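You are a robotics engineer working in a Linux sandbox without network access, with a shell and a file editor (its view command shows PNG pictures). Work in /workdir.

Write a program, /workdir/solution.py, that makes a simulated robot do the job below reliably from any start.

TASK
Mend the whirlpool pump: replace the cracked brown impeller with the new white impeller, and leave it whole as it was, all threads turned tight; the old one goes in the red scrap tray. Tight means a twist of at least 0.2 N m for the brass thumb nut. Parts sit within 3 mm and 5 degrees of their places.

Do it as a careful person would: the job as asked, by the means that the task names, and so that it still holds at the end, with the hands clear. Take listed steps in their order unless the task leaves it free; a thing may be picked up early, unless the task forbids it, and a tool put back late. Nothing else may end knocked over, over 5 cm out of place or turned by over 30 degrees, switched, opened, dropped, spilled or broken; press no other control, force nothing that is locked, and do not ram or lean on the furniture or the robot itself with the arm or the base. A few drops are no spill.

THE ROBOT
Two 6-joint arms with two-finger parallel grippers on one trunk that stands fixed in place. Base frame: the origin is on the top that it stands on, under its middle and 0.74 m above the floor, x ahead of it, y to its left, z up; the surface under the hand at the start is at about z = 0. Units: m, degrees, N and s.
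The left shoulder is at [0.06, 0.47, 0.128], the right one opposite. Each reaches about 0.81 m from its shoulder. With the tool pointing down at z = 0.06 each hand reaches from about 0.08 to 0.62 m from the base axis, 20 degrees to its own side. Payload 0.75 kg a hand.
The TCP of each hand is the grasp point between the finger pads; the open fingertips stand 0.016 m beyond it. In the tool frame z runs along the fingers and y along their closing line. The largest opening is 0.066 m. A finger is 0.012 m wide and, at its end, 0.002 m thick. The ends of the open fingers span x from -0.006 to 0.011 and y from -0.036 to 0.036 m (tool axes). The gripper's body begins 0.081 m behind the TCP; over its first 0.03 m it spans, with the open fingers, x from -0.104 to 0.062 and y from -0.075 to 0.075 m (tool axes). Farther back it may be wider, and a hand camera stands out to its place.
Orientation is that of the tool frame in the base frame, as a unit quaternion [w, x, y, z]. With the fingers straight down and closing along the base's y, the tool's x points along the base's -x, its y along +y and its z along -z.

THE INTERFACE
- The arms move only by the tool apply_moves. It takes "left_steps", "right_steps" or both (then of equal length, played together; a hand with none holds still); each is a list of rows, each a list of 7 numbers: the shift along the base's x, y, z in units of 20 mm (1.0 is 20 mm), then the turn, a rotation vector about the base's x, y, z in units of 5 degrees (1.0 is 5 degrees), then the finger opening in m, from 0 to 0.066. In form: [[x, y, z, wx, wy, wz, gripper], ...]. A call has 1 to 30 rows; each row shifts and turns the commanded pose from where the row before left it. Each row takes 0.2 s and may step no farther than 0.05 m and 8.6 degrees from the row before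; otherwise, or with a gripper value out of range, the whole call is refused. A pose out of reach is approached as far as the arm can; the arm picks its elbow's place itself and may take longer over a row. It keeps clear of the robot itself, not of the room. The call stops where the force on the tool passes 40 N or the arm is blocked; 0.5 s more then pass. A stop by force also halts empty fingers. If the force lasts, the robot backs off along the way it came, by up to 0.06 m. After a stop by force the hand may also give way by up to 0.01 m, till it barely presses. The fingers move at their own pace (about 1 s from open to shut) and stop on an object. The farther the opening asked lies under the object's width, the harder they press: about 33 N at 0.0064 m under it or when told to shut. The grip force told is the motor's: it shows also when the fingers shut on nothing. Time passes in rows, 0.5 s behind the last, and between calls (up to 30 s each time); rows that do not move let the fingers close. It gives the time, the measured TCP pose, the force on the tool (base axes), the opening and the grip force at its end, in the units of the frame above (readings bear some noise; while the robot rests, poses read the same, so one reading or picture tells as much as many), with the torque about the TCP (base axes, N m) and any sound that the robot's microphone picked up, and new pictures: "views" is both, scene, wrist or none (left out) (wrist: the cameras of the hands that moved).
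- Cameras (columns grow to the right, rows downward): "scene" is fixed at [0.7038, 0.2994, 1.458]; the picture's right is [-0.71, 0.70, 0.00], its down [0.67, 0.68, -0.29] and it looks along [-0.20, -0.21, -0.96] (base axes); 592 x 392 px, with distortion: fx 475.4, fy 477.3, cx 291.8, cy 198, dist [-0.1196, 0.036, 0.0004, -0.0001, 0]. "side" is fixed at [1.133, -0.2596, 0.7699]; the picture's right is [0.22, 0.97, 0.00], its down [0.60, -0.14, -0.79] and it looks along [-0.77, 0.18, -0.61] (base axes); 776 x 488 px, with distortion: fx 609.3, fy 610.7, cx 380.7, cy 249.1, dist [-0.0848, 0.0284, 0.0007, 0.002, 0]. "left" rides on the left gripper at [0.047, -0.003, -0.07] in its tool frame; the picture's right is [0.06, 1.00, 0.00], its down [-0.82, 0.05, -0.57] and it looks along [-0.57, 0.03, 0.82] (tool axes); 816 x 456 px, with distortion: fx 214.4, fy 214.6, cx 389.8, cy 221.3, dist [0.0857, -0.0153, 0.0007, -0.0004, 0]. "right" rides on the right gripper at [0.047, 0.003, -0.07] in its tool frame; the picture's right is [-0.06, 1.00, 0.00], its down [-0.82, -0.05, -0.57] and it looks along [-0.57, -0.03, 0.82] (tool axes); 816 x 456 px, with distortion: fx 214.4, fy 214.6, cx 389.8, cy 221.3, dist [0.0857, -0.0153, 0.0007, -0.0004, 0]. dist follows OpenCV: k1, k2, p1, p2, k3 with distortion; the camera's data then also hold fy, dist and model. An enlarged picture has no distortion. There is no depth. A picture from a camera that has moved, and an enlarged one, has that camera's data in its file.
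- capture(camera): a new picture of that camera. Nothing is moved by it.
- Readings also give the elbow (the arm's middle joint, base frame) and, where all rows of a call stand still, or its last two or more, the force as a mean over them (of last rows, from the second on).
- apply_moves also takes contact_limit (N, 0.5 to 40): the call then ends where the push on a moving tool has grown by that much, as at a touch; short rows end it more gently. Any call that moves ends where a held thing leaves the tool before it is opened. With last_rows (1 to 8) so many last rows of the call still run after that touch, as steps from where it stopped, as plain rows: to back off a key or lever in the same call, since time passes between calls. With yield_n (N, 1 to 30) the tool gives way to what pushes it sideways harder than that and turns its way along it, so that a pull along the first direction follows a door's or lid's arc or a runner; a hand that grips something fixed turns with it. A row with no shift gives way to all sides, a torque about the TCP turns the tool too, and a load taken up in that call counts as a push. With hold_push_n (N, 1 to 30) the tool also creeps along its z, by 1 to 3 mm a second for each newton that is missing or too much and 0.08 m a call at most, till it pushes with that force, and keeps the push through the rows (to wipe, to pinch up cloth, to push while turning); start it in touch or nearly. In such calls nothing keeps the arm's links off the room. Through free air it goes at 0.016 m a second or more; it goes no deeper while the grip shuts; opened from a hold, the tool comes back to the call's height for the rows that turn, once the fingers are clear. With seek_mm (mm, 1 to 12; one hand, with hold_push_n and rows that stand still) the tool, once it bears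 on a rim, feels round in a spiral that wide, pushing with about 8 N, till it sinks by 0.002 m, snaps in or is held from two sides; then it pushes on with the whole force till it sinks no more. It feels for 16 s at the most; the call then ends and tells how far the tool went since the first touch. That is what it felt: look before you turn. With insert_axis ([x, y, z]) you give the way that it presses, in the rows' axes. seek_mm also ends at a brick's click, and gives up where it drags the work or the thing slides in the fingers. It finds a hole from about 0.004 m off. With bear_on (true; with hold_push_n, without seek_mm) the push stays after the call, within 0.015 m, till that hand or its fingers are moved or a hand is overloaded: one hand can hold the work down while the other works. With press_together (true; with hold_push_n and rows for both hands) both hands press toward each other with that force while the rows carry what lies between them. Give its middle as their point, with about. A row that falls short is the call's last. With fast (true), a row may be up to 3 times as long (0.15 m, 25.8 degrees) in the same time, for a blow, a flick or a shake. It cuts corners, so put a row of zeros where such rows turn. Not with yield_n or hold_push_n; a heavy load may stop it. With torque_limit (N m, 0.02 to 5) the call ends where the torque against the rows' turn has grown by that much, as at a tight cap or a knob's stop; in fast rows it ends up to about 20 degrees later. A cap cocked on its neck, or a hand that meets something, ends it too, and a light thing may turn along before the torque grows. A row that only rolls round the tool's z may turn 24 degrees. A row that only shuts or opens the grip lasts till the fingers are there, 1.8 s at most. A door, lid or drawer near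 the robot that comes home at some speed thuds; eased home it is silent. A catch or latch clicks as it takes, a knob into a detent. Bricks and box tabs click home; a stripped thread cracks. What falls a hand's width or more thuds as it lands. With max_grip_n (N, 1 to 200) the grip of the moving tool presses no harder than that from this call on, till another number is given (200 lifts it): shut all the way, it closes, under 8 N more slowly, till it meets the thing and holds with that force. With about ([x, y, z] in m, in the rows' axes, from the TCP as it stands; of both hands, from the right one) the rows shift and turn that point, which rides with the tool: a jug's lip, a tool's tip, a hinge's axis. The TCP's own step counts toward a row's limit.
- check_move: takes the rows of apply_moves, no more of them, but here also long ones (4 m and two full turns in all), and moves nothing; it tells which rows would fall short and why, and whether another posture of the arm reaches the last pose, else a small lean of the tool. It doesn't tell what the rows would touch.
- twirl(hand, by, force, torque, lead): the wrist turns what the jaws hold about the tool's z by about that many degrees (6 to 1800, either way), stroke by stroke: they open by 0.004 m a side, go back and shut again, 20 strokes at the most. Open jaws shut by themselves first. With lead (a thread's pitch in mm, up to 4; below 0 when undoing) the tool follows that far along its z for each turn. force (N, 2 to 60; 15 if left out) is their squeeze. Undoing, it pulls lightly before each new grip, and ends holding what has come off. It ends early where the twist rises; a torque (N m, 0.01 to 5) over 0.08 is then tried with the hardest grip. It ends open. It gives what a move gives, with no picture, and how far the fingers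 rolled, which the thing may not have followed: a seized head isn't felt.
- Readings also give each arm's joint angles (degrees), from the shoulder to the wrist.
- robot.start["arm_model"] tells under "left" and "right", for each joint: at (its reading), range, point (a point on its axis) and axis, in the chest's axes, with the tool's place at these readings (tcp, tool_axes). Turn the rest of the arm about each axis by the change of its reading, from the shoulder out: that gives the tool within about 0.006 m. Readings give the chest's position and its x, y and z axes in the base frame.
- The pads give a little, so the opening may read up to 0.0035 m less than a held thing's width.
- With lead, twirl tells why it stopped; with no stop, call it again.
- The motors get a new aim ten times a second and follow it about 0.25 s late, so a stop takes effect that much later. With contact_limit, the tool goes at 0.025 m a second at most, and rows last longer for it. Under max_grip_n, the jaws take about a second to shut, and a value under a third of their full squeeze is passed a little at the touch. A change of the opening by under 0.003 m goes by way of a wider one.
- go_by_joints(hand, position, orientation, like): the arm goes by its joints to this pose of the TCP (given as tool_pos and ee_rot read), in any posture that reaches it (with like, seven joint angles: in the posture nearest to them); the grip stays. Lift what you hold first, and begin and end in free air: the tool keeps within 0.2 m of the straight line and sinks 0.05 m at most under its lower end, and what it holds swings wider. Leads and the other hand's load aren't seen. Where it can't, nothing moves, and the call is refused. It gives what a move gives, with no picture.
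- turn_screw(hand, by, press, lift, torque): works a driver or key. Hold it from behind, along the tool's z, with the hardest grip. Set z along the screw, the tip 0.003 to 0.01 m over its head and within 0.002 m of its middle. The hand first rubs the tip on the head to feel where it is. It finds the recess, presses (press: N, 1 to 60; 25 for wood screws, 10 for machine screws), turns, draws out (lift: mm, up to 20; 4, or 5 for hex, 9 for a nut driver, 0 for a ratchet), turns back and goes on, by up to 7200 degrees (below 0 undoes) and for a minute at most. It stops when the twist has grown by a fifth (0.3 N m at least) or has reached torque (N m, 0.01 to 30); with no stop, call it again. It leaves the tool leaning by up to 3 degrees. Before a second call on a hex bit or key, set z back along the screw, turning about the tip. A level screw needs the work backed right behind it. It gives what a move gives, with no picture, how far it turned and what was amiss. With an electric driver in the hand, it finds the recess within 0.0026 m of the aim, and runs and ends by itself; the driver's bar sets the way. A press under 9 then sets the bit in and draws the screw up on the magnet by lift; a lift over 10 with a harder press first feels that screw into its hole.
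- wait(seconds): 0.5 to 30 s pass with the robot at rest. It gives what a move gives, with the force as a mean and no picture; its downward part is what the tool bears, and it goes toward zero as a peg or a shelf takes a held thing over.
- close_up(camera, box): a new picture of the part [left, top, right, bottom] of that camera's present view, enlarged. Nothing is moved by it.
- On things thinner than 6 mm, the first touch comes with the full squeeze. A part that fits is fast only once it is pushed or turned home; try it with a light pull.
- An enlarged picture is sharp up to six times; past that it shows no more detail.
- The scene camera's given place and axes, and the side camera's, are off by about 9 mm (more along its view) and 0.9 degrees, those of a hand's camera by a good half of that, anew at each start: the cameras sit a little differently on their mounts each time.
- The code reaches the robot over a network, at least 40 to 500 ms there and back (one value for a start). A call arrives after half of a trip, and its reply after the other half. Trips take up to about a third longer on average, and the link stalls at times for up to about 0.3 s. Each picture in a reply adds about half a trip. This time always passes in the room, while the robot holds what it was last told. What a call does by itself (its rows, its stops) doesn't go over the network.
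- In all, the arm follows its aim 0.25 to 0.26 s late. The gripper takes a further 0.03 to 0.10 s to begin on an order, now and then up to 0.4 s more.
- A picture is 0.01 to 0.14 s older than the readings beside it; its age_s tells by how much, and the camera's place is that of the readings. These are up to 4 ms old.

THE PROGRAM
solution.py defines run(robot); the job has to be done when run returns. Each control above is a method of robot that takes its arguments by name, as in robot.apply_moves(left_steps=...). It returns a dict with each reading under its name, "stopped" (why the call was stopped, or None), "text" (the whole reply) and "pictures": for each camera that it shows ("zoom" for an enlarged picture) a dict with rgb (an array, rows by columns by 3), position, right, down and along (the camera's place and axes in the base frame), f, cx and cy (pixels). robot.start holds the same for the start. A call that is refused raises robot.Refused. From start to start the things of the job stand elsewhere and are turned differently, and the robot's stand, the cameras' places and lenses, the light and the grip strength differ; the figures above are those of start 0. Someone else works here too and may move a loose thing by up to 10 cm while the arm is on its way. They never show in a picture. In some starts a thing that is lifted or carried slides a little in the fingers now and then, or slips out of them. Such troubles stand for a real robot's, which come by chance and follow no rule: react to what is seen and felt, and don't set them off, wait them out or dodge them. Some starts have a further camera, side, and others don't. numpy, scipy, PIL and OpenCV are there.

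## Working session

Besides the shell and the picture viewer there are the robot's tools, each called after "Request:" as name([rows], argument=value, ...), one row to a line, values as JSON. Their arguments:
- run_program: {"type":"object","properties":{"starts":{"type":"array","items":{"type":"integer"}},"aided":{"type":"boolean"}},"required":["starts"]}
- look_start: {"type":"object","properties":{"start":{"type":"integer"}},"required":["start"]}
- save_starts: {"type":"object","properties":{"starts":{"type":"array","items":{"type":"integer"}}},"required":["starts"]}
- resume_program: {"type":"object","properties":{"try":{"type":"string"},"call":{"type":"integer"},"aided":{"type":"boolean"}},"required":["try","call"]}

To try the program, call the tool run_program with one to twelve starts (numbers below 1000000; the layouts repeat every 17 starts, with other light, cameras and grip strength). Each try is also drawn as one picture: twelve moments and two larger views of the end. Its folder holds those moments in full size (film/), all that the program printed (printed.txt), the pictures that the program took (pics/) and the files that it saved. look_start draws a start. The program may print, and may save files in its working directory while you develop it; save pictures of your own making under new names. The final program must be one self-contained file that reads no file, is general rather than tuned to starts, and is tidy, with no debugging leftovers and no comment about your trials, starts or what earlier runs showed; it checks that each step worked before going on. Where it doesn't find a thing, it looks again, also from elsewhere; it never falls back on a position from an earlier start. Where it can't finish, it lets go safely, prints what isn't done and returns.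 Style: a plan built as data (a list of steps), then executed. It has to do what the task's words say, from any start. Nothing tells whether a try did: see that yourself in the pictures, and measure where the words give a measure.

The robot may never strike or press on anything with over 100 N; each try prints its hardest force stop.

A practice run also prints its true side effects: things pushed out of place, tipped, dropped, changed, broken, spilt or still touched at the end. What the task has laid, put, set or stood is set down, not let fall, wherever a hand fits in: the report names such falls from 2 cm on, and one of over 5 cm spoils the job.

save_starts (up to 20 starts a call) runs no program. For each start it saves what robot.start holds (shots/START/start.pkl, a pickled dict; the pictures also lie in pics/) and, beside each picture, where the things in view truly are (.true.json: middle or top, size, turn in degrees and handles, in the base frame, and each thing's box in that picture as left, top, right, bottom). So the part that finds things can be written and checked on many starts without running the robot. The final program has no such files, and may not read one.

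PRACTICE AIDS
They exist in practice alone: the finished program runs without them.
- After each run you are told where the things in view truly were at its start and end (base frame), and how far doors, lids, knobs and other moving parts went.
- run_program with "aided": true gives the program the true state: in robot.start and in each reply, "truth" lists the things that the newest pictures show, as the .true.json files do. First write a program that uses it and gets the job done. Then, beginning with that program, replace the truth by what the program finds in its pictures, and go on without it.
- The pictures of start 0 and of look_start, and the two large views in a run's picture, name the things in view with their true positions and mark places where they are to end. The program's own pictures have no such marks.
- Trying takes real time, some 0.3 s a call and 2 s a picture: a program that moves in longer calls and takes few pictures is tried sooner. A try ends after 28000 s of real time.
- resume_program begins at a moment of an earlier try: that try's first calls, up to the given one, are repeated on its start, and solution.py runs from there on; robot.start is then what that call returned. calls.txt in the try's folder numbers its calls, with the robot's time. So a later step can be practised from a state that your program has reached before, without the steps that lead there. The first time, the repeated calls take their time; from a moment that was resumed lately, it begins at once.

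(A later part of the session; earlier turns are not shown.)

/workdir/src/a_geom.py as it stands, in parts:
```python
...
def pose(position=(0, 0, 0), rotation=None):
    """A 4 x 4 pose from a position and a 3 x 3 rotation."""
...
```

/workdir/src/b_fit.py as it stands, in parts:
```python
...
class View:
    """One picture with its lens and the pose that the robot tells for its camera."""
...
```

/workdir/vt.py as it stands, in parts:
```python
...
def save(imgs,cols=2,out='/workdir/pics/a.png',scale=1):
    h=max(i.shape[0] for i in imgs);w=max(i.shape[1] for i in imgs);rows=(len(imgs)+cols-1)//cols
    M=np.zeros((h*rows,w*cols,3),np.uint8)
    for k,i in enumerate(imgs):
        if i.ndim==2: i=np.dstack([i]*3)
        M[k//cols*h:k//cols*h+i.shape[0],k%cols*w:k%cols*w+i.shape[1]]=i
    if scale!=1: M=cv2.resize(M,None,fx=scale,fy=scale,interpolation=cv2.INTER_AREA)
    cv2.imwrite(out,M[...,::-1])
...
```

Request:
run_program(starts=[17,18,19,20,21,22,23,24,25,26,27,28], aided=true)

```text
start 17: the program ran to its end; ended at 14 s after 12 calls; force stops 0; side effects: none; picture: runs/011_start17/film.png
truly, at the start (base frame, m): pump motor middle [0.295, 0.034, 0.081], turned 119.0 degrees; pump cover middle [0.295, 0.034, 0.167], turned 119.0 degrees; new white impeller middle [0.561, -0.096, 0.016], turned -178.0 degrees; brass thumb nut middle [0.227, -0.004, 0.16], turned 119.0 degrees; brass thumb nut middle [0.354, -0.017, 0.16], turned 119.0 degrees; brass thumb nut middle [0.283, 0.111, 0.16], turned 119.0 degrees; cracked brown impeller middle [0.295, 0.034, 0.155], turned 119.0 degrees; scrap top [0.098, 0.16, 0.004], turned 150.0 degrees; red scrap tray middle [0.098, 0.16, 0.015], turned 150.0 degrees; pump leaflet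 middle [0.378, -0.398, 0.133], turned 140.0 degrees; green spares tray middle [0.516, -0.248, 0.007], turned 135.0 degrees
truly, at the end (base frame, m): pump motor middle [0.295, 0.034, 0.081], turned 119.0 degrees; pump cover middle [0.295, 0.034, 0.167], turned 119.0 degrees; new white impeller middle [0.561, -0.096, 0.016], turned -178.0 degrees; brass thumb nut middle [0.227, -0.004, 0.16], turned 119.0 degrees; brass thumb nut middle [0.354, -0.017, 0.16], turned 119.0 degrees; brass thumb nut middle [0.283, 0.111, 0.16], turned 119.0 degrees; cracked brown impeller middle [0.295, 0.034, 0.155], turned 119.0 degrees; scrap top [0.098, 0.16, 0.004], turned 150.0 degrees; pump leaflet middle [0.378, -0.398, 0.133], turned 140.0 degrees; yellow t-shirt middle [0.277, -0.644, 0.034]
wall 3977.0999443531036
         l t 3.9 p [301.3 470.  332.9] lag [1.3 0.2 2.9] [-0.4 -0.2 -0.3] w 0.066 F [7.1, -0.7, 6.8] T [0.09, -0.21, 0.1] 
         r t 7.9 p [ 301.4 -472.4  333.7] lag [ 1.6 -2.2  3.7] [ 1.  -0.1  0. ] w 0.0661 F [6.7, 0.9, 5.8] T [-0.05, -0.25, -0.06] 
parked 6.2
scene 8.2
zooms 11.5
cal 0.9066166824521544 [-9.3 -0.6  6.8] [ 0.0195 -0.0863  0.0805]
cal 0.9254220865759764 [-5.  -0.1 -3.1] [-0.0319  0.0119  0.001 ]
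cal 25.9
sim 12.2

start 18: the program ran to its end; ended at 11 s after 12 calls; force stops 0; side effects: none; picture: runs/011_start18/film.png
truly, at the start (base frame, m): pump motor middle [0.313, 0.068, 0.081], turned 121.0 degrees; pump cover middle [0.313, 0.068, 0.167], turned 121.0 degrees; new white impeller middle [0.489, -0.131, 0.02], turned -72.0 degrees; brass thumb nut middle [0.246, 0.027, 0.16], turned 121.0 degrees; brass thumb nut middle [0.374, 0.019, 0.16], turned 121.0 degrees; brass thumb nut middle [0.297, 0.144, 0.16], turned 121.0 degrees; cracked brown impeller middle [0.313, 0.068, 0.155], turned 121.0 degrees; scrap top [0.067, 0.193, 0.004], turned 126.0 degrees; pump leaflet middle [0.368, -0.353, 0.133], turned 128.0 degrees; yellow t-shirt middle [0.277, -0.573, 0.034]; red scrap tray middle [0.067, 0.193, 0.015], turned 126.0 degrees
truly, at the end (base frame, m): pump motor middle [0.313, 0.068, 0.081], turned 121.0 degrees; pump cover middle [0.313, 0.068, 0.167], turned 121.0 degrees; new white impeller middle [0.489, -0.131, 0.02], turned -72.0 degrees; brass thumb nut middle [0.246, 0.027, 0.16], turned 121.0 degrees; brass thumb nut middle [0.374, 0.019, 0.16], turned 121.0 degrees; brass thumb nut middle [0.297, 0.144, 0.16], turned 121.0 degrees; cracked brown impeller middle [0.313, 0.068, 0.155], turned 121.0 degrees; scrap top [0.067, 0.193, 0.004], turned 126.0 degrees; pump leaflet middle [0.368, -0.353, 0.133], turned 128.0 degrees; yellow t-shirt middle [0.277, -0.573, 0.034]
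wall 4017.3544125556946
         l t 3.9 p [301.8 470.3 333.7] lag [1.8 0.5 3.7] [-0.7 -0.2 -0.1] w 0.0661 F [7.0, -0.3, 5.9] T [0.11, -0.24, 0.04] 
         r t 6.2 p [ 301.8 -469.7  330.1] lag [1.8 0.5 0.1] [-0.   0.5  0.2] w 0.0661 F [6.8, 1.1, 7.4] T [-0.07, 0.3, -0.03] 
parked 5.5
scene 6.8
zooms 9.2
cal 0.9014303409211946 [-6.2 -0.4 -4.1] [-0.0304  0.0272 -0.0838]
cal 0.8736129710707432 [-0.3  0.4 -4.1] [ 0.0103 -0.0128  0.1873]
cal 20.9
sim 10.1

start 19: the program ran to its end; ended at 13 s after 12 calls; force stops 0; side effects: none; picture: runs/011_start19/film.png
truly, at the start (base frame, m): pump motor middle [0.277, -0.017, 0.081], turned 147.0 degrees; pump cover middle [0.277, -0.016, 0.167], turned 147.0 degrees; new white impeller middle [0.404, 0.173, 0.016], turned 73.0 degrees; brass thumb nut middle [0.234, -0.082, 0.16], turned 147.0 degrees; brass thumb nut middle [0.353, -0.035, 0.16], turned 147.0 degrees; brass thumb nut middle [0.23, 0.045, 0.16], turned 147.0 degrees; cracked brown impeller middle [0.277, -0.017, 0.155], turned 147.0 degrees; scrap top [0.063, 0.2, 0.004], turned 169.0 degrees; red scrap tray middle [0.063, 0.2, 0.015], turned 169.0 degrees; pump leaflet middle [0.428, -0.406, 0.133], turned 140.0 degrees; green spares tray middle [0.546, -0.201, 0.007], turned 124.0 degrees
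truly, at the end (base frame, m): pump motor middle [0.277, -0.017, 0.081], turned 147.0 degrees; pump cover middle [0.277, -0.016, 0.167], turned 147.0 degrees; new white impeller middle [0.404, 0.173, 0.016], turned 73.0 degrees; brass thumb nut middle [0.234, -0.082, 0.16], turned 147.0 degrees; brass thumb nut middle [0.353, -0.035, 0.16], turned 147.0 degrees; brass thumb nut middle [0.23, 0.045, 0.16], turned 147.0 degrees; cracked brown impeller middle [0.277, -0.017, 0.155], turned 147.0 degrees; scrap top [0.063, 0.2, 0.004], turned 169.0 degrees; pump leaflet middle [0.428, -0.406, 0.133], turned 140.0 degrees; yellow t-shirt middle [0.277, -0.573, 0.034]
wall 4023.709874153137
         l t 3.9 p [303.5 471.2 331.3] lag [3.4 1.1 1.3] [-0.7 -0.1 -0.3] w 0.0658 F [6.4, 0.7, 6.0] T [0.1, -0.35, 0.09] 
         r t 7.9 p [ 301.4 -472.   334.5] lag [ 1.5 -2.1  4.5] [0.8 0.1 0.2] w 0.0661 F [6.0, 0.8, 5.3] T [-0.14, -0.28, -0.05] 
parked 5.2
scene 6.6
zooms 9.6
cal 0.8724393404529031 [ 2.  -4.4  4.2] [ 0.0952 -0.0057  0.0824]
cal 0.9182743769747159 [3.2 4.6 1.7] [ 0.0572 -0.0071  0.0803]
cal 22.9
sim 12.2

start 20: the program ran to its end; ended at 16 s after 12 calls; force stops 0; side effects: none; picture: runs/011_start20/film.png
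truly, at the start (base frame, m): pump motor middle [0.242, -0.046, 0.081], turned -170.0 degrees; pump cover middle [0.242, -0.045, 0.167], turned -170.0 degrees; new white impeller middle [0.475, -0.101, 0.016], turned 38.0 degrees; brass thumb nut middle [0.256, -0.122, 0.16], turned -170.0 degrees; brass thumb nut middle [0.309, -0.006, 0.16], turned -170.0 degrees; brass thumb nut middle [0.165, -0.032, 0.16], turned -170.0 degrees; cracked brown impeller middle [0.242, -0.046, 0.155], turned -170.0 degrees; red scrap tray middle [0.066, 0.158, 0.015], turned 151.0 degrees; green spares tray middle [0.516, -0.248, 0.007], turned 135.0 degrees; pump leaflet middle [0.435, -0.459, 0.133], turned 129.0 degrees
truly, at the end (base frame, m): pump motor middle [0.242, -0.046, 0.081], turned -170.0 degrees; pump cover middle [0.242, -0.045, 0.167], turned -170.0 degrees; new white impeller middle [0.475, -0.101, 0.016], turned 38.0 degrees; brass thumb nut middle [0.256, -0.122, 0.16], turned -170.0 degrees; brass thumb nut middle [0.309, -0.006, 0.16], turned -170.0 degrees; brass thumb nut middle [0.165, -0.032, 0.16], turned -170.0 degrees; cracked brown impeller middle [0.242, -0.046, 0.155], turned -170.0 degrees; scrap top [0.066, 0.158, 0.004], turned 151.0 degrees; pump leaflet middle [0.435, -0.459, 0.133], turned 129.0 degrees; yellow t-shirt middle [0.277, -0.644, 0.034]
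wall 4055.1674201488495
         l t 3.9 p [302.7 471.8 334.7] lag [2.6 1.8 4.7] [-0.9  0.2 -0.1] w 0.0662 F [6.4, -0.8, 5.6] T [0.12, -0.35, 0.04] 
         r t 8.1 p [ 302.6 -471.2  334. ] lag [ 2.7 -1.2  4. ] [0.9 0.1 0.1] w 0.0659 F [7.8, 0.5, 5.9] T [-0.09, -0.29, -0.04] 
parked 6.9
scene 8.5
zooms 12.4
cal 0.895132942203452 [-3.5 -3.4  2. ] [-0.0812 -0.0285 -0.0094]
cal 0.850411537616382 [-2.7 -5.3 -1.7] [ 0.0228 -0.0637  0.009 ]
cal 25.1
sim 14.3

start 21: the program ran to its end; ended at 16 s after 13 calls; force stops 0; side effects: none; picture: runs/011_start21/film.png
truly, at the start (base frame, m): pump motor middle [0.166, 0.075, 0.081], turned -94.0 degrees; pump cover middle [0.166, 0.075, 0.167], turned -94.0 degrees; new white impeller middle [0.192, 0.267, 0.02], turned -64.0 degrees; brass thumb nut middle [0.244, 0.07, 0.16], turned -94.0 degrees; brass thumb nut middle [0.144, 0.15, 0.16], turned -94.0 degrees; brass thumb nut middle [0.135, 0.004, 0.16], turned -94.0 degrees; cracked brown impeller middle [0.166, 0.075, 0.155], turned -94.0 degrees; scrap top [0.208, -0.276, 0.004], turned -77.0 degrees; pump leaflet middle [0.395, 0.332, 0.133], turned -88.0 degrees; green spares tray middle [0.195, 0.293, 0.007], turned -88.0 degrees; red scrap tray middle [0.208, -0.276, 0.015], turned -77.0 degrees; red t-shirt middle [0.62, -0.381, 0.034]
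truly, at the end (base frame, m): pump motor middle [0.166, 0.075, 0.081], turned -94.0 degrees; pump cover middle [0.166, 0.075, 0.167], turned -94.0 degrees; new white impeller middle [0.192, 0.267, 0.02], turned -64.0 degrees; brass thumb nut middle [0.244, 0.07, 0.16], turned -94.0 degrees; brass thumb nut middle [0.144, 0.15, 0.16], turned -94.0 degrees; brass thumb nut middle [0.135, 0.004, 0.16], turned -94.0 degrees; cracked brown impeller middle [0.166, 0.075, 0.155], turned -94.0 degrees; scrap top [0.208, -0.276, 0.004], turned -77.0 degrees; pump leaflet middle [0.395, 0.332, 0.133], turned -88.0 degrees; green spares tray middle [0.195, 0.293, 0.007], turned -88.0 degrees; red scrap tray middle [0.208, -0.276, 0.015], turned -77.0 degrees; yellow t-shirt middle [0.61, 0.401, 0.034]; red t-shirt middle [0.62, -0.381, 0.034]
wall 4047.9219102859497
         l t 2.6 p [301.9 470.8 331. ] lag [1.9 0.6 1. ] [-0.2  0.2 -0. ] w 0.0661 F [6.0, -1.2, 6.0] T [0.13, -0.26, 0.06] 
         r t 5.4 p [ 301.2 -469.4  329.5] lag [ 1.2  0.4 -0.5] [-0.1  0.2  0.1] w 0.066 F [5.9, -1.2, 6.2] T [0.11, 0.1, 0.04] 
parked 4.9
scene 6.7
zooms 12.1
cal 0.658802804847653 [-0.3 -3.8  4.6] [-0.012  -0.0052 -0.1043]
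cal 0.8704302162712385 [-4.5  2.3  0.3] [ 0.0242 -0.0646  0.0911]
cal 24.2
sim 14.0

start 22: the program ran to its end; ended at 17 s after 12 calls; force stops 0; side effects: none; picture: runs/011_start22/film.png
truly, at the start (base frame, m): pump motor middle [0.379, 0.065, 0.081], turned 125.0 degrees; pump cover middle [0.38, 0.065, 0.167], turned 125.0 degrees; new white impeller middle [0.515, -0.139, 0.02], turned -85.0 degrees; brass thumb nut middle [0.315, 0.021, 0.16], turned 125.0 degrees; brass thumb nut middle [0.443, 0.02, 0.16], turned 125.0 degrees; brass thumb nut middle [0.36, 0.141, 0.16], turned 125.0 degrees; cracked brown impeller middle [0.379, 0.065, 0.155], turned 125.0 degrees; scrap top [0.049, 0.231, 0.004], turned 141.0 degrees; pump leaflet middle [0.403, -0.331, 0.133], turned 136.0 degrees; red scrap tray middle [0.049, 0.231, 0.015], turned 141.0 degrees; green spares tray middle [0.516, -0.177, 0.007], turned 135.0 degrees
truly, at the end (base frame, m): pump motor middle [0.379, 0.065, 0.081], turned 125.0 degrees; pump cover middle [0.38, 0.065, 0.167], turned 125.0 degrees; new white impeller middle [0.515, -0.139, 0.02], turned -85.0 degrees; brass thumb nut middle [0.315, 0.021, 0.16], turned 125.0 degrees; brass thumb nut middle [0.443, 0.02, 0.16], turned 125.0 degrees; brass thumb nut middle [0.36, 0.141, 0.16], turned 125.0 degrees; cracked brown impeller middle [0.379, 0.065, 0.155], turned 125.0 degrees; scrap top [0.049, 0.231, 0.004], turned 141.0 degrees; pump leaflet middle [0.403, -0.331, 0.133], turned 136.0 degrees; yellow t-shirt middle [0.277, -0.573, 0.034]
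wall 4023.087720155716
         l t 4.0 p [302.6 471.4 332.6] lag [2.5 1.5 2.6] [-0.7  0.1  0. ] w 0.0662 F [6.6, -0.3, 5.4] T [0.1, -0.35, 0.04] 
         r t 8.2 p [ 301.5 -471.2  334.8] lag [ 1.6 -1.1  4.8] [ 0.8  0.1 -0.1] w 0.0661 F [6.1, 0.9, 5.6] T [-0.06, -0.26, -0.06] 
parked 5.1
scene 6.8
zooms 10.4
cal 0.9129900957389472 [ 3.6 -5.8 -3.8] [-0.0133  0.0541 -0.2283]
cal 0.8443045834311073 [-3.4  1.7 -3.2] [ 0.0331 -0.0198 -0.293 ]
cal 24.5
sim 14.9

start 23: the program ran to its end; ended at 13 s after 12 calls; force stops 0; side effects: none; picture: runs/011_start23/film.png
truly, at the start (base frame, m): pump motor middle [0.177, -0.076, 0.081], turned 140.0 degrees; pump cover middle [0.178, -0.076, 0.167], turned 140.0 degrees; new white impeller middle [0.424, -0.154, 0.016], turned 90.0 degrees; brass thumb nut middle [0.127, -0.136, 0.16], turned 140.0 degrees; brass thumb nut middle [0.251, -0.104, 0.16], turned 140.0 degrees; brass thumb nut middle [0.139, -0.009, 0.16], turned 140.0 degrees; cracked brown impeller middle [0.177, -0.076, 0.155], turned 140.0 degrees; scrap top [0.085, 0.121, 0.004], turned 130.0 degrees; pump leaflet middle [0.395, -0.425, 0.133], turned 129.0 degrees; green spares tray middle [0.523, -0.248, 0.007], turned 132.0 degrees
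truly, at the end (base frame, m): pump motor middle [0.177, -0.076, 0.081], turned 140.0 degrees; pump cover middle [0.178, -0.076, 0.167], turned 140.0 degrees; new white impeller middle [0.424, -0.154, 0.016], turned 90.0 degrees; brass thumb nut middle [0.127, -0.136, 0.16], turned 140.0 degrees; brass thumb nut middle [0.251, -0.104, 0.16], turned 140.0 degrees; brass thumb nut middle [0.139, -0.009, 0.16], turned 140.0 degrees; cracked brown impeller middle [0.177, -0.076, 0.155], turned 140.0 degrees; scrap top [0.085, 0.121, 0.004], turned 130.0 degrees; pump leaflet middle [0.395, -0.425, 0.133], turned 129.0 degrees; yellow t-shirt middle [0.277, -0.644, 0.034]
wall 4022.824463367462
         l t 2.5 p [301.3 469.7 329.3] lag [ 1.2 -0.1 -0.7] [0.2 0.2 0. ] w 0.066 F [7.5, 0.0, 8.1] T [0.04, 0.19, -0.04] 
         r t 6.2 p [ 302.1 -469.1  335.1] lag [2.2 1.1 5.1] [ 0.5 -0.2  0.1] w 0.0663 F [6.7, 0.2, 6.3] T [-0.07, -0.32, -0.05] 
parked 4.5
scene 5.9
zooms 9.0
cal 0.9289047421909434 [-5.5 -7.6 -6.7] [ 0.0543 -0.0335  0.0094]
cal 0.878735786641275 [ 4.3  1.5 -4.7] [0.1167 0.0594 0.2242]
cal 21.6
sim 11.0

start 24: the program ran to its end; ended at 13 s after 12 calls; force stops 0; side effects: none; picture: runs/011_start24/film.png
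truly, at the start (base frame, m): pump motor middle [0.32, 0.042, 0.081], turned 97.0 degrees; pump cover middle [0.32, 0.042, 0.167], turned 97.0 degrees; new white impeller middle [0.488, -0.08, 0.016], turned -160.0 degrees; brass thumb nut middle [0.242, 0.032, 0.16], turned 97.0 degrees; brass thumb nut middle [0.355, -0.028, 0.16], turned 97.0 degrees; brass thumb nut middle [0.337, 0.118, 0.16], turned 97.0 degrees; cracked brown impeller middle [0.32, 0.042, 0.155], turned 97.0 degrees; scrap top [0.089, 0.145, 0.004], turned 129.0 degrees; red scrap tray middle [0.089, 0.145, 0.015], turned 129.0 degrees; green spares tray middle [0.535, -0.271, 0.007], turned 127.0 degrees; pump leaflet middle [0.373, -0.451, 0.133], turned 131.0 degrees
truly, at the end (base frame, m): pump motor middle [0.32, 0.042, 0.081], turned 97.0 degrees; pump cover middle [0.32, 0.042, 0.167], turned 97.0 degrees; new white impeller middle [0.488, -0.08, 0.016], turned -160.0 degrees; brass thumb nut middle [0.242, 0.032, 0.16], turned 97.0 degrees; brass thumb nut middle [0.355, -0.028, 0.16], turned 97.0 degrees; brass thumb nut middle [0.337, 0.118, 0.16], turned 97.0 degrees; cracked brown impeller middle [0.32, 0.042, 0.155], turned 97.0 degrees; scrap top [0.089, 0.145, 0.004], turned 129.0 degrees; pump leaflet middle [0.373, -0.451, 0.133], turned 131.0 degrees; yellow t-shirt middle [0.277, -0.644, 0.034]
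wall 3977.5011010169983
         l t 3.9 p [303.8 472.2 334. ] lag [3.7 2.3 4. ] [-0.6 -0.2 -0.2] w 0.066 F [6.8, -0.4, 6.4] T [0.09, -0.23, 0.08] 
         r t 7.8 p [ 301.9 -472.7  335.4] lag [ 2.  -2.6  5.4] [0.8 0.1 0.2] w 0.0659 F [6.8, -0.5, 5.8] T [-0.06, -0.33, -0.01] 
parked 6.0
scene 8.3
zooms 11.0
cal 0.8988571978601975 [ 3.   0.2 -6.8] [0.0309 0.0211 0.1035]
cal 0.8739707057293739 [-1.4  0.9  4.7] [0.0995 0.0026 0.0497]
cal 25.6
sim 11.7

start 25: the program ran to its end; ended at 15 s after 12 calls; force stops 0; side effects: none; picture: runs/011_start25/film.png
truly, at the start (base frame, m): pump motor middle [0.301, -0.052, 0.081], turned -178.0 degrees; pump cover middle [0.301, -0.052, 0.167], turned -178.0 degrees; new white impeller middle [0.486, -0.253, 0.02], turned -139.0 degrees; brass thumb nut middle [0.304, -0.13, 0.16], turned -178.0 degrees; brass thumb nut middle [0.373, -0.022, 0.16], turned -178.0 degrees; brass thumb nut middle [0.227, -0.029, 0.16], turned -178.0 degrees; cracked brown impeller middle [0.301, -0.052, 0.155], turned -178.0 degrees; scrap top [0.104, 0.15, 0.004], turned 154.0 degrees; pump leaflet middle [0.428, -0.457, 0.133], turned 142.0 degrees; green spares tray middle [0.516, -0.248, 0.007], turned 135.0 degrees
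truly, at the end (base frame, m): pump motor middle [0.301, -0.052, 0.081], turned -178.0 degrees; pump cover middle [0.301, -0.052, 0.167], turned -178.0 degrees; new white impeller middle [0.486, -0.253, 0.02], turned -139.0 degrees; brass thumb nut middle [0.304, -0.13, 0.16], turned -178.0 degrees; brass thumb nut middle [0.373, -0.022, 0.16], turned -178.0 degrees; brass thumb nut middle [0.227, -0.029, 0.16], turned -178.0 degrees; cracked brown impeller middle [0.301, -0.052, 0.155], turned -178.0 degrees; scrap top [0.104, 0.15, 0.004], turned 154.0 degrees; pump leaflet middle [0.428, -0.457, 0.133], turned 142.0 degrees; yellow t-shirt middle [0.277, -0.644, 0.034]; green spares tray middle [0.516, -0.248, 0.007], turned 135.0 degrees
wall 4057.439653635025
         l t 2.6 p [301.2 469.9 329.8] lag [ 1.1 -0.1 -0.2] [-0.1  0.3 -0. ] w 0.066 F [6.4, -1.8, 8.0] T [0.07, 0.29, 0.04] 
         r t 6.7 p [ 302.8 -469.7  331.8] lag [2.9 0.3 1.8] [ 0.5 -0.1  0.1] w 0.066 F [7.0, 0.3, 4.3] T [-0.12, -0.36, -0.06] 
parked 5.5
scene 7.2
zooms 11.0
cal 0.8185980476389755 [-3.7  5.4 -6.6] [ 0.0895  0.0224 -0.0817]
cal 0.8728969642265526 [-4.1  1.1  6.1] [ 0.0261  0.0163 -0.274 ]
cal 23.8
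sim 13.2

start 26: the program ran to its end; ended at 11 s after 12 calls; force stops 0; side effects: none; picture: runs/011_start26/film.png
truly, at the start (base frame, m): pump motor middle [0.234, -0.069, 0.081], turned 177.0 degrees; pump cover middle [0.234, -0.068, 0.167], turned 177.0 degrees; new white impeller middle [0.517, -0.246, 0.02], turned -14.0 degrees; brass thumb nut middle [0.23, -0.147, 0.16], turned 177.0 degrees; brass thumb nut middle [0.308, -0.046, 0.16], turned 177.0 degrees; brass thumb nut middle [0.162, -0.039, 0.16], turned 177.0 degrees; cracked brown impeller middle [0.234, -0.069, 0.155], turned 177.0 degrees; scrap top [0.099, 0.185, 0.004], turned 168.0 degrees; pump leaflet middle [0.414, -0.407, 0.133], turned 129.0 degrees; green spares tray middle [0.524, -0.21, 0.007], turned 129.0 degrees
truly, at the end (base frame, m): pump motor middle [0.234, -0.069, 0.081], turned 177.0 degrees; pump cover middle [0.234, -0.068, 0.167], turned 177.0 degrees; new white impeller middle [0.517, -0.246, 0.02], turned -14.0 degrees; brass thumb nut middle [0.23, -0.147, 0.16], turned 177.0 degrees; brass thumb nut middle [0.308, -0.046, 0.16], turned 177.0 degrees; brass thumb nut middle [0.162, -0.039, 0.16], turned 177.0 degrees; cracked brown impeller middle [0.234, -0.069, 0.155], turned 177.0 degrees; scrap top [0.099, 0.185, 0.004], turned 168.0 degrees; pump leaflet middle [0.414, -0.407, 0.133], turned 129.0 degrees; yellow t-shirt middle [0.277, -0.573, 0.034]
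wall 4052.09570813179
         l t 2.5 p [300.6 470.3 330.3] lag [0.5 0.5 0.3] [-0.1  0.3 -0. ] w 0.066 F [6.1, 0.1, 6.6] T [0.03, 0.17, 0.02] 
         r t 6.1 p [ 302.4 -470.9  333.3] lag [ 2.5 -0.7  3.3] [ 0.4 -0.1  0.2] w 0.0662 F [6.7, 0.9, 5.6] T [-0.12, -0.32, -0.06] 
parked 4.9
scene 6.2
zooms 9.1
cal 0.8967232854295587 [-7.1 -2.   1.4] [ 0.0437 -0.0399  0.1528]
cal 0.7106675026415714 [-5.4 -4.7  1.6] [0.0168 0.0319 0.1272]
cal 20.6
sim 9.9

start 27: the program ran to its end; ended at 17 s after 12 calls; force stops 0; side effects: none; picture: runs/011_start27/film.png
truly, at the start (base frame, m): pump motor middle [0.337, 0.067, 0.081], turned 112.0 degrees; pump cover middle [0.337, 0.067, 0.167], turned 112.0 degrees; new white impeller middle [0.513, -0.134, 0.02], turned -141.0 degrees; brass thumb nut middle [0.265, 0.038, 0.16], turned 112.0 degrees; brass thumb nut middle [0.389, 0.009, 0.16], turned 112.0 degrees; brass thumb nut middle [0.334, 0.145, 0.16], turned 112.0 degrees; cracked brown impeller middle [0.337, 0.067, 0.155], turned 112.0 degrees; scrap top [0.041, 0.21, 0.004], turned 156.0 degrees; red scrap tray middle [0.041, 0.21, 0.015], turned 156.0 degrees; green spares tray middle [0.521, -0.176, 0.007], turned 132.0 degrees; pump leaflet middle [0.443, -0.39, 0.133], turned 134.0 degrees
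truly, at the end (base frame, m): pump motor middle [0.337, 0.067, 0.081], turned 112.0 degrees; pump cover middle [0.337, 0.067, 0.167], turned 112.0 degrees; new white impeller middle [0.513, -0.134, 0.02], turned -141.0 degrees; brass thumb nut middle [0.265, 0.038, 0.16], turned 112.0 degrees; brass thumb nut middle [0.389, 0.009, 0.16], turned 112.0 degrees; brass thumb nut middle [0.334, 0.145, 0.16], turned 112.0 degrees; cracked brown impeller middle [0.337, 0.067, 0.155], turned 112.0 degrees; scrap top [0.041, 0.21, 0.004], turned 156.0 degrees; pump leaflet middle [0.443, -0.39, 0.133], turned 134.0 degrees; yellow t-shirt middle [0.277, -0.573, 0.034]
wall 3984.905800819397
         l t 4.0 p [303.2 470.6 332.7] lag [3.  0.6 2.7] [-0.7 -0.1 -0.2] w 0.0657 F [5.9, -2.0, 5.8] T [0.06, -0.33, 0.07] 
         r t 8.6 p [ 302.5 -471.3  335.2] lag [ 2.5 -1.3  5.2] [1.  0.3 0.1] w 0.0661 F [6.8, 0.5, 5.0] T [-0.1, -0.23, -0.07] 
parked 7.5
scene 9.5
zooms 13.4
cal 0.8654071276963057 [-2.4 -3.9  1.1] [ 0.0278  0.0449 -0.1675]
cal 0.9120248792572061 [ 5.6 -0.2 -6.1] [-0.0616 -0.0616 -0.2044]
cal 27.8
sim 15.4

start 28: the program ran to its end; ended at 15 s after 12 calls; force stops 0; side effects: none; picture: runs/011_start28/film.png
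truly, at the start (base frame, m): pump motor middle [0.253, 0.021, 0.081], turned 107.0 degrees; pump cover middle [0.253, 0.022, 0.167], turned 107.0 degrees; new white impeller middle [0.49, -0.197, 0.02], turned 172.0 degrees; brass thumb nut middle [0.178, -0.001, 0.16], turned 107.0 degrees; brass thumb nut middle [0.299, -0.041, 0.16], turned 107.0 degrees; brass thumb nut middle [0.257, 0.099, 0.16], turned 107.0 degrees; cracked brown impeller middle [0.253, 0.021, 0.155], turned 107.0 degrees; scrap top [0.07, 0.239, 0.004], turned 103.0 degrees; pump leaflet middle [0.385, -0.382, 0.133], turned 140.0 degrees; green spares tray middle [0.497, -0.167, 0.007], turned 129.0 degrees; red scrap tray middle [0.07, 0.239, 0.015], turned 103.0 degrees
truly, at the end (base frame, m): pump motor middle [0.253, 0.021, 0.081], turned 107.0 degrees; pump cover middle [0.253, 0.022, 0.167], turned 107.0 degrees; new white impeller middle [0.49, -0.197, 0.02], turned 172.0 degrees; brass thumb nut middle [0.178, -0.001, 0.16], turned 107.0 degrees; brass thumb nut middle [0.299, -0.041, 0.16], turned 107.0 degrees; brass thumb nut middle [0.257, 0.099, 0.16], turned 107.0 degrees; cracked brown impeller middle [0.253, 0.021, 0.155], turned 107.0 degrees; scrap top [0.07, 0.239, 0.004], turned 103.0 degrees; pump leaflet middle [0.385, -0.382, 0.133], turned 140.0 degrees; yellow t-shirt middle [0.277, -0.573, 0.034]
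wall 3977.8067247867584
         l t 3.9 p [302.4 470.9 332.9] lag [2.2 0.9 2.9] [-0.7 -0.2 -0.1] w 0.0658 F [5.7, -1.0, 4.9] T [0.07, -0.35, 0.05] 
         r t 7.9 p [ 302.9 -469.8  333.8] lag [2.9 0.2 3.8] [ 0.8 -0.1  0.2] w 0.0659 F [6.1, 1.1, 4.6] T [-0.16, -0.28, -0.06] 
parked 6.3
scene 8.2
zooms 11.9
cal 0.9029504329514618 [ 3.7 -0.2 -8.3] [ 0.0001  0.0404 -0.1518]
cal 0.911171357462278 [-0.5  3.2 -4.3] [-0.0394  0.0186 -0.1705]
cal 27.9
sim 12.9
```

```bash
cd /workdir; for d in runs/*_start{17,18,19,20,21,22,23,24,25,26,27,28}; do echo $d $(grep -v ' t ' $d/printed.txt | grep -v '^cal 0' | tr '\n' ' '); done
```

```text
runs/011_start17 wall 3977.0999443531036 parked 6.2 scene 8.2 zooms 11.5 cal 25.9 sim 12.2
runs/011_start18 wall 4017.3544125556946 parked 5.5 scene 6.8 zooms 9.2 cal 20.9 sim 10.1
runs/011_start19 wall 4023.709874153137 parked 5.2 scene 6.6 zooms 9.6 cal 22.9 sim 12.2
runs/011_start20 wall 4055.1674201488495 parked 6.9 scene 8.5 zooms 12.4 cal 25.1 sim 14.3
runs/011_start21 wall 4047.9219102859497 parked 4.9 scene 6.7 zooms 12.1 cal 24.2 sim 14.0
runs/011_start22 wall 4023.087720155716 parked 5.1 scene 6.8 zooms 10.4 cal 24.5 sim 14.9
runs/011_start23 wall 4022.824463367462 parked 4.5 scene 5.9 zooms 9.0 cal 21.6 sim 11.0
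runs/011_start24 wall 3977.5011010169983 parked 6.0 scene 8.3 zooms 11.0 cal 25.6 sim 11.7
runs/011_start25 wall 4057.439653635025 parked 5.5 scene 7.2 zooms 11.0 cal 23.8 sim 13.2
runs/011_start26 wall 4052.09570813179 parked 4.9 scene 6.2 zooms 9.1 cal 20.6 sim 9.9
runs/011_start27 wall 3984.905800819397 parked 7.5 scene 9.5 zooms 13.4 cal 27.8 sim 15.4
runs/011_start28 wall 3977.8067247867584 parked 6.3 scene 8.2 zooms 11.9 cal 27.9 sim 12.9
```

```bash
cd /workdir && export OMP_NUM_THREADS=1; cat >> vt.py <<'E'
def loadsrc(*names):
    for n in names: exec(open(f'/workdir/src/{n}.py').read(),globals())
loadsrc('c_shapes','d_arm')
def unview(d):
    v=View(dict(rgb=cv2.imdecode(d['rgb'],1),f=d['focal'][0],fy=d['focal'][1],cx=d['centre'][0],cy=d['centre'][1],dist=d['dist'],right=d['pose'][:3,0],down=d['pose'][:3,1],along=d['pose'][:3,2],position=d['pose'][:3,3]))
    v.hidden=cv2.imdecode(d['hidden'],0);return v
def loadrec(run): return pickle.load(open(glob.glob(f'/workdir/runs/{run}*/rec.pkl')[0],'rb'))
def camof(r): return pose(r['read'][:3,3],r['twist']@r['read'][:3,:3])@r['mount']
E
cat > t7.py <<'E'
from vt import *
R=loadrec('010')
print([(i,r['tag']) for i,r in enumerate(R)])
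E=[r for r in R if r['tag']=='ear'];L=[r for r in R if r['tag']=='liftz']
save([unview(r['views'][0]).rgb for r in (E[0],E[7])]+[unview(L[k]['views'][j]).rgb for k in(0,1) for j in(0,1)])
E
python3 t7.py
```

```text
[(0, 'hover'), (1, 'near'), (2, 'down'), (3, 'at+'), (4, 'at-'), (5, 's3'), (6, 's7'), (7, 's11'), (8, 'free'), (9, 'freez'), (10, 'lifted'), (11, 'liftz'), (12, 'parked'), (13, 'hover'), (14, 'near'), (15, 'down'), (16, 'at55'), (17, 'at0'), (18, 'at-55'), (19, 's3'), (20, 's7'), (21, 's11'), (22, 's15'), (23, 's19'), (24, 'free'), (25, 'freez'), (26, 'lifted'), (27, 'liftz'), (28, 'parked'), (29, 'hover'), (30, 'near'), (31, 'down'), (32, 'at+'), (33, 'at-'), (34, 's3'), (35, 's7'), (36, 's11'), (37, 'free'), (38, 'freez'), (39, 'lifted'), (40, 'liftz'), (41, 'parked'), (42, 'cover'), (43, 'ear'), (44, 'ear'), (45, 'ear'), (46, 'cover'), (47, 'ear'), (48, 'ear'), (49, 'ear'), (50, 'cover'), (51, 'ear'), (52, 'ear'), (53, 'ear')]
```

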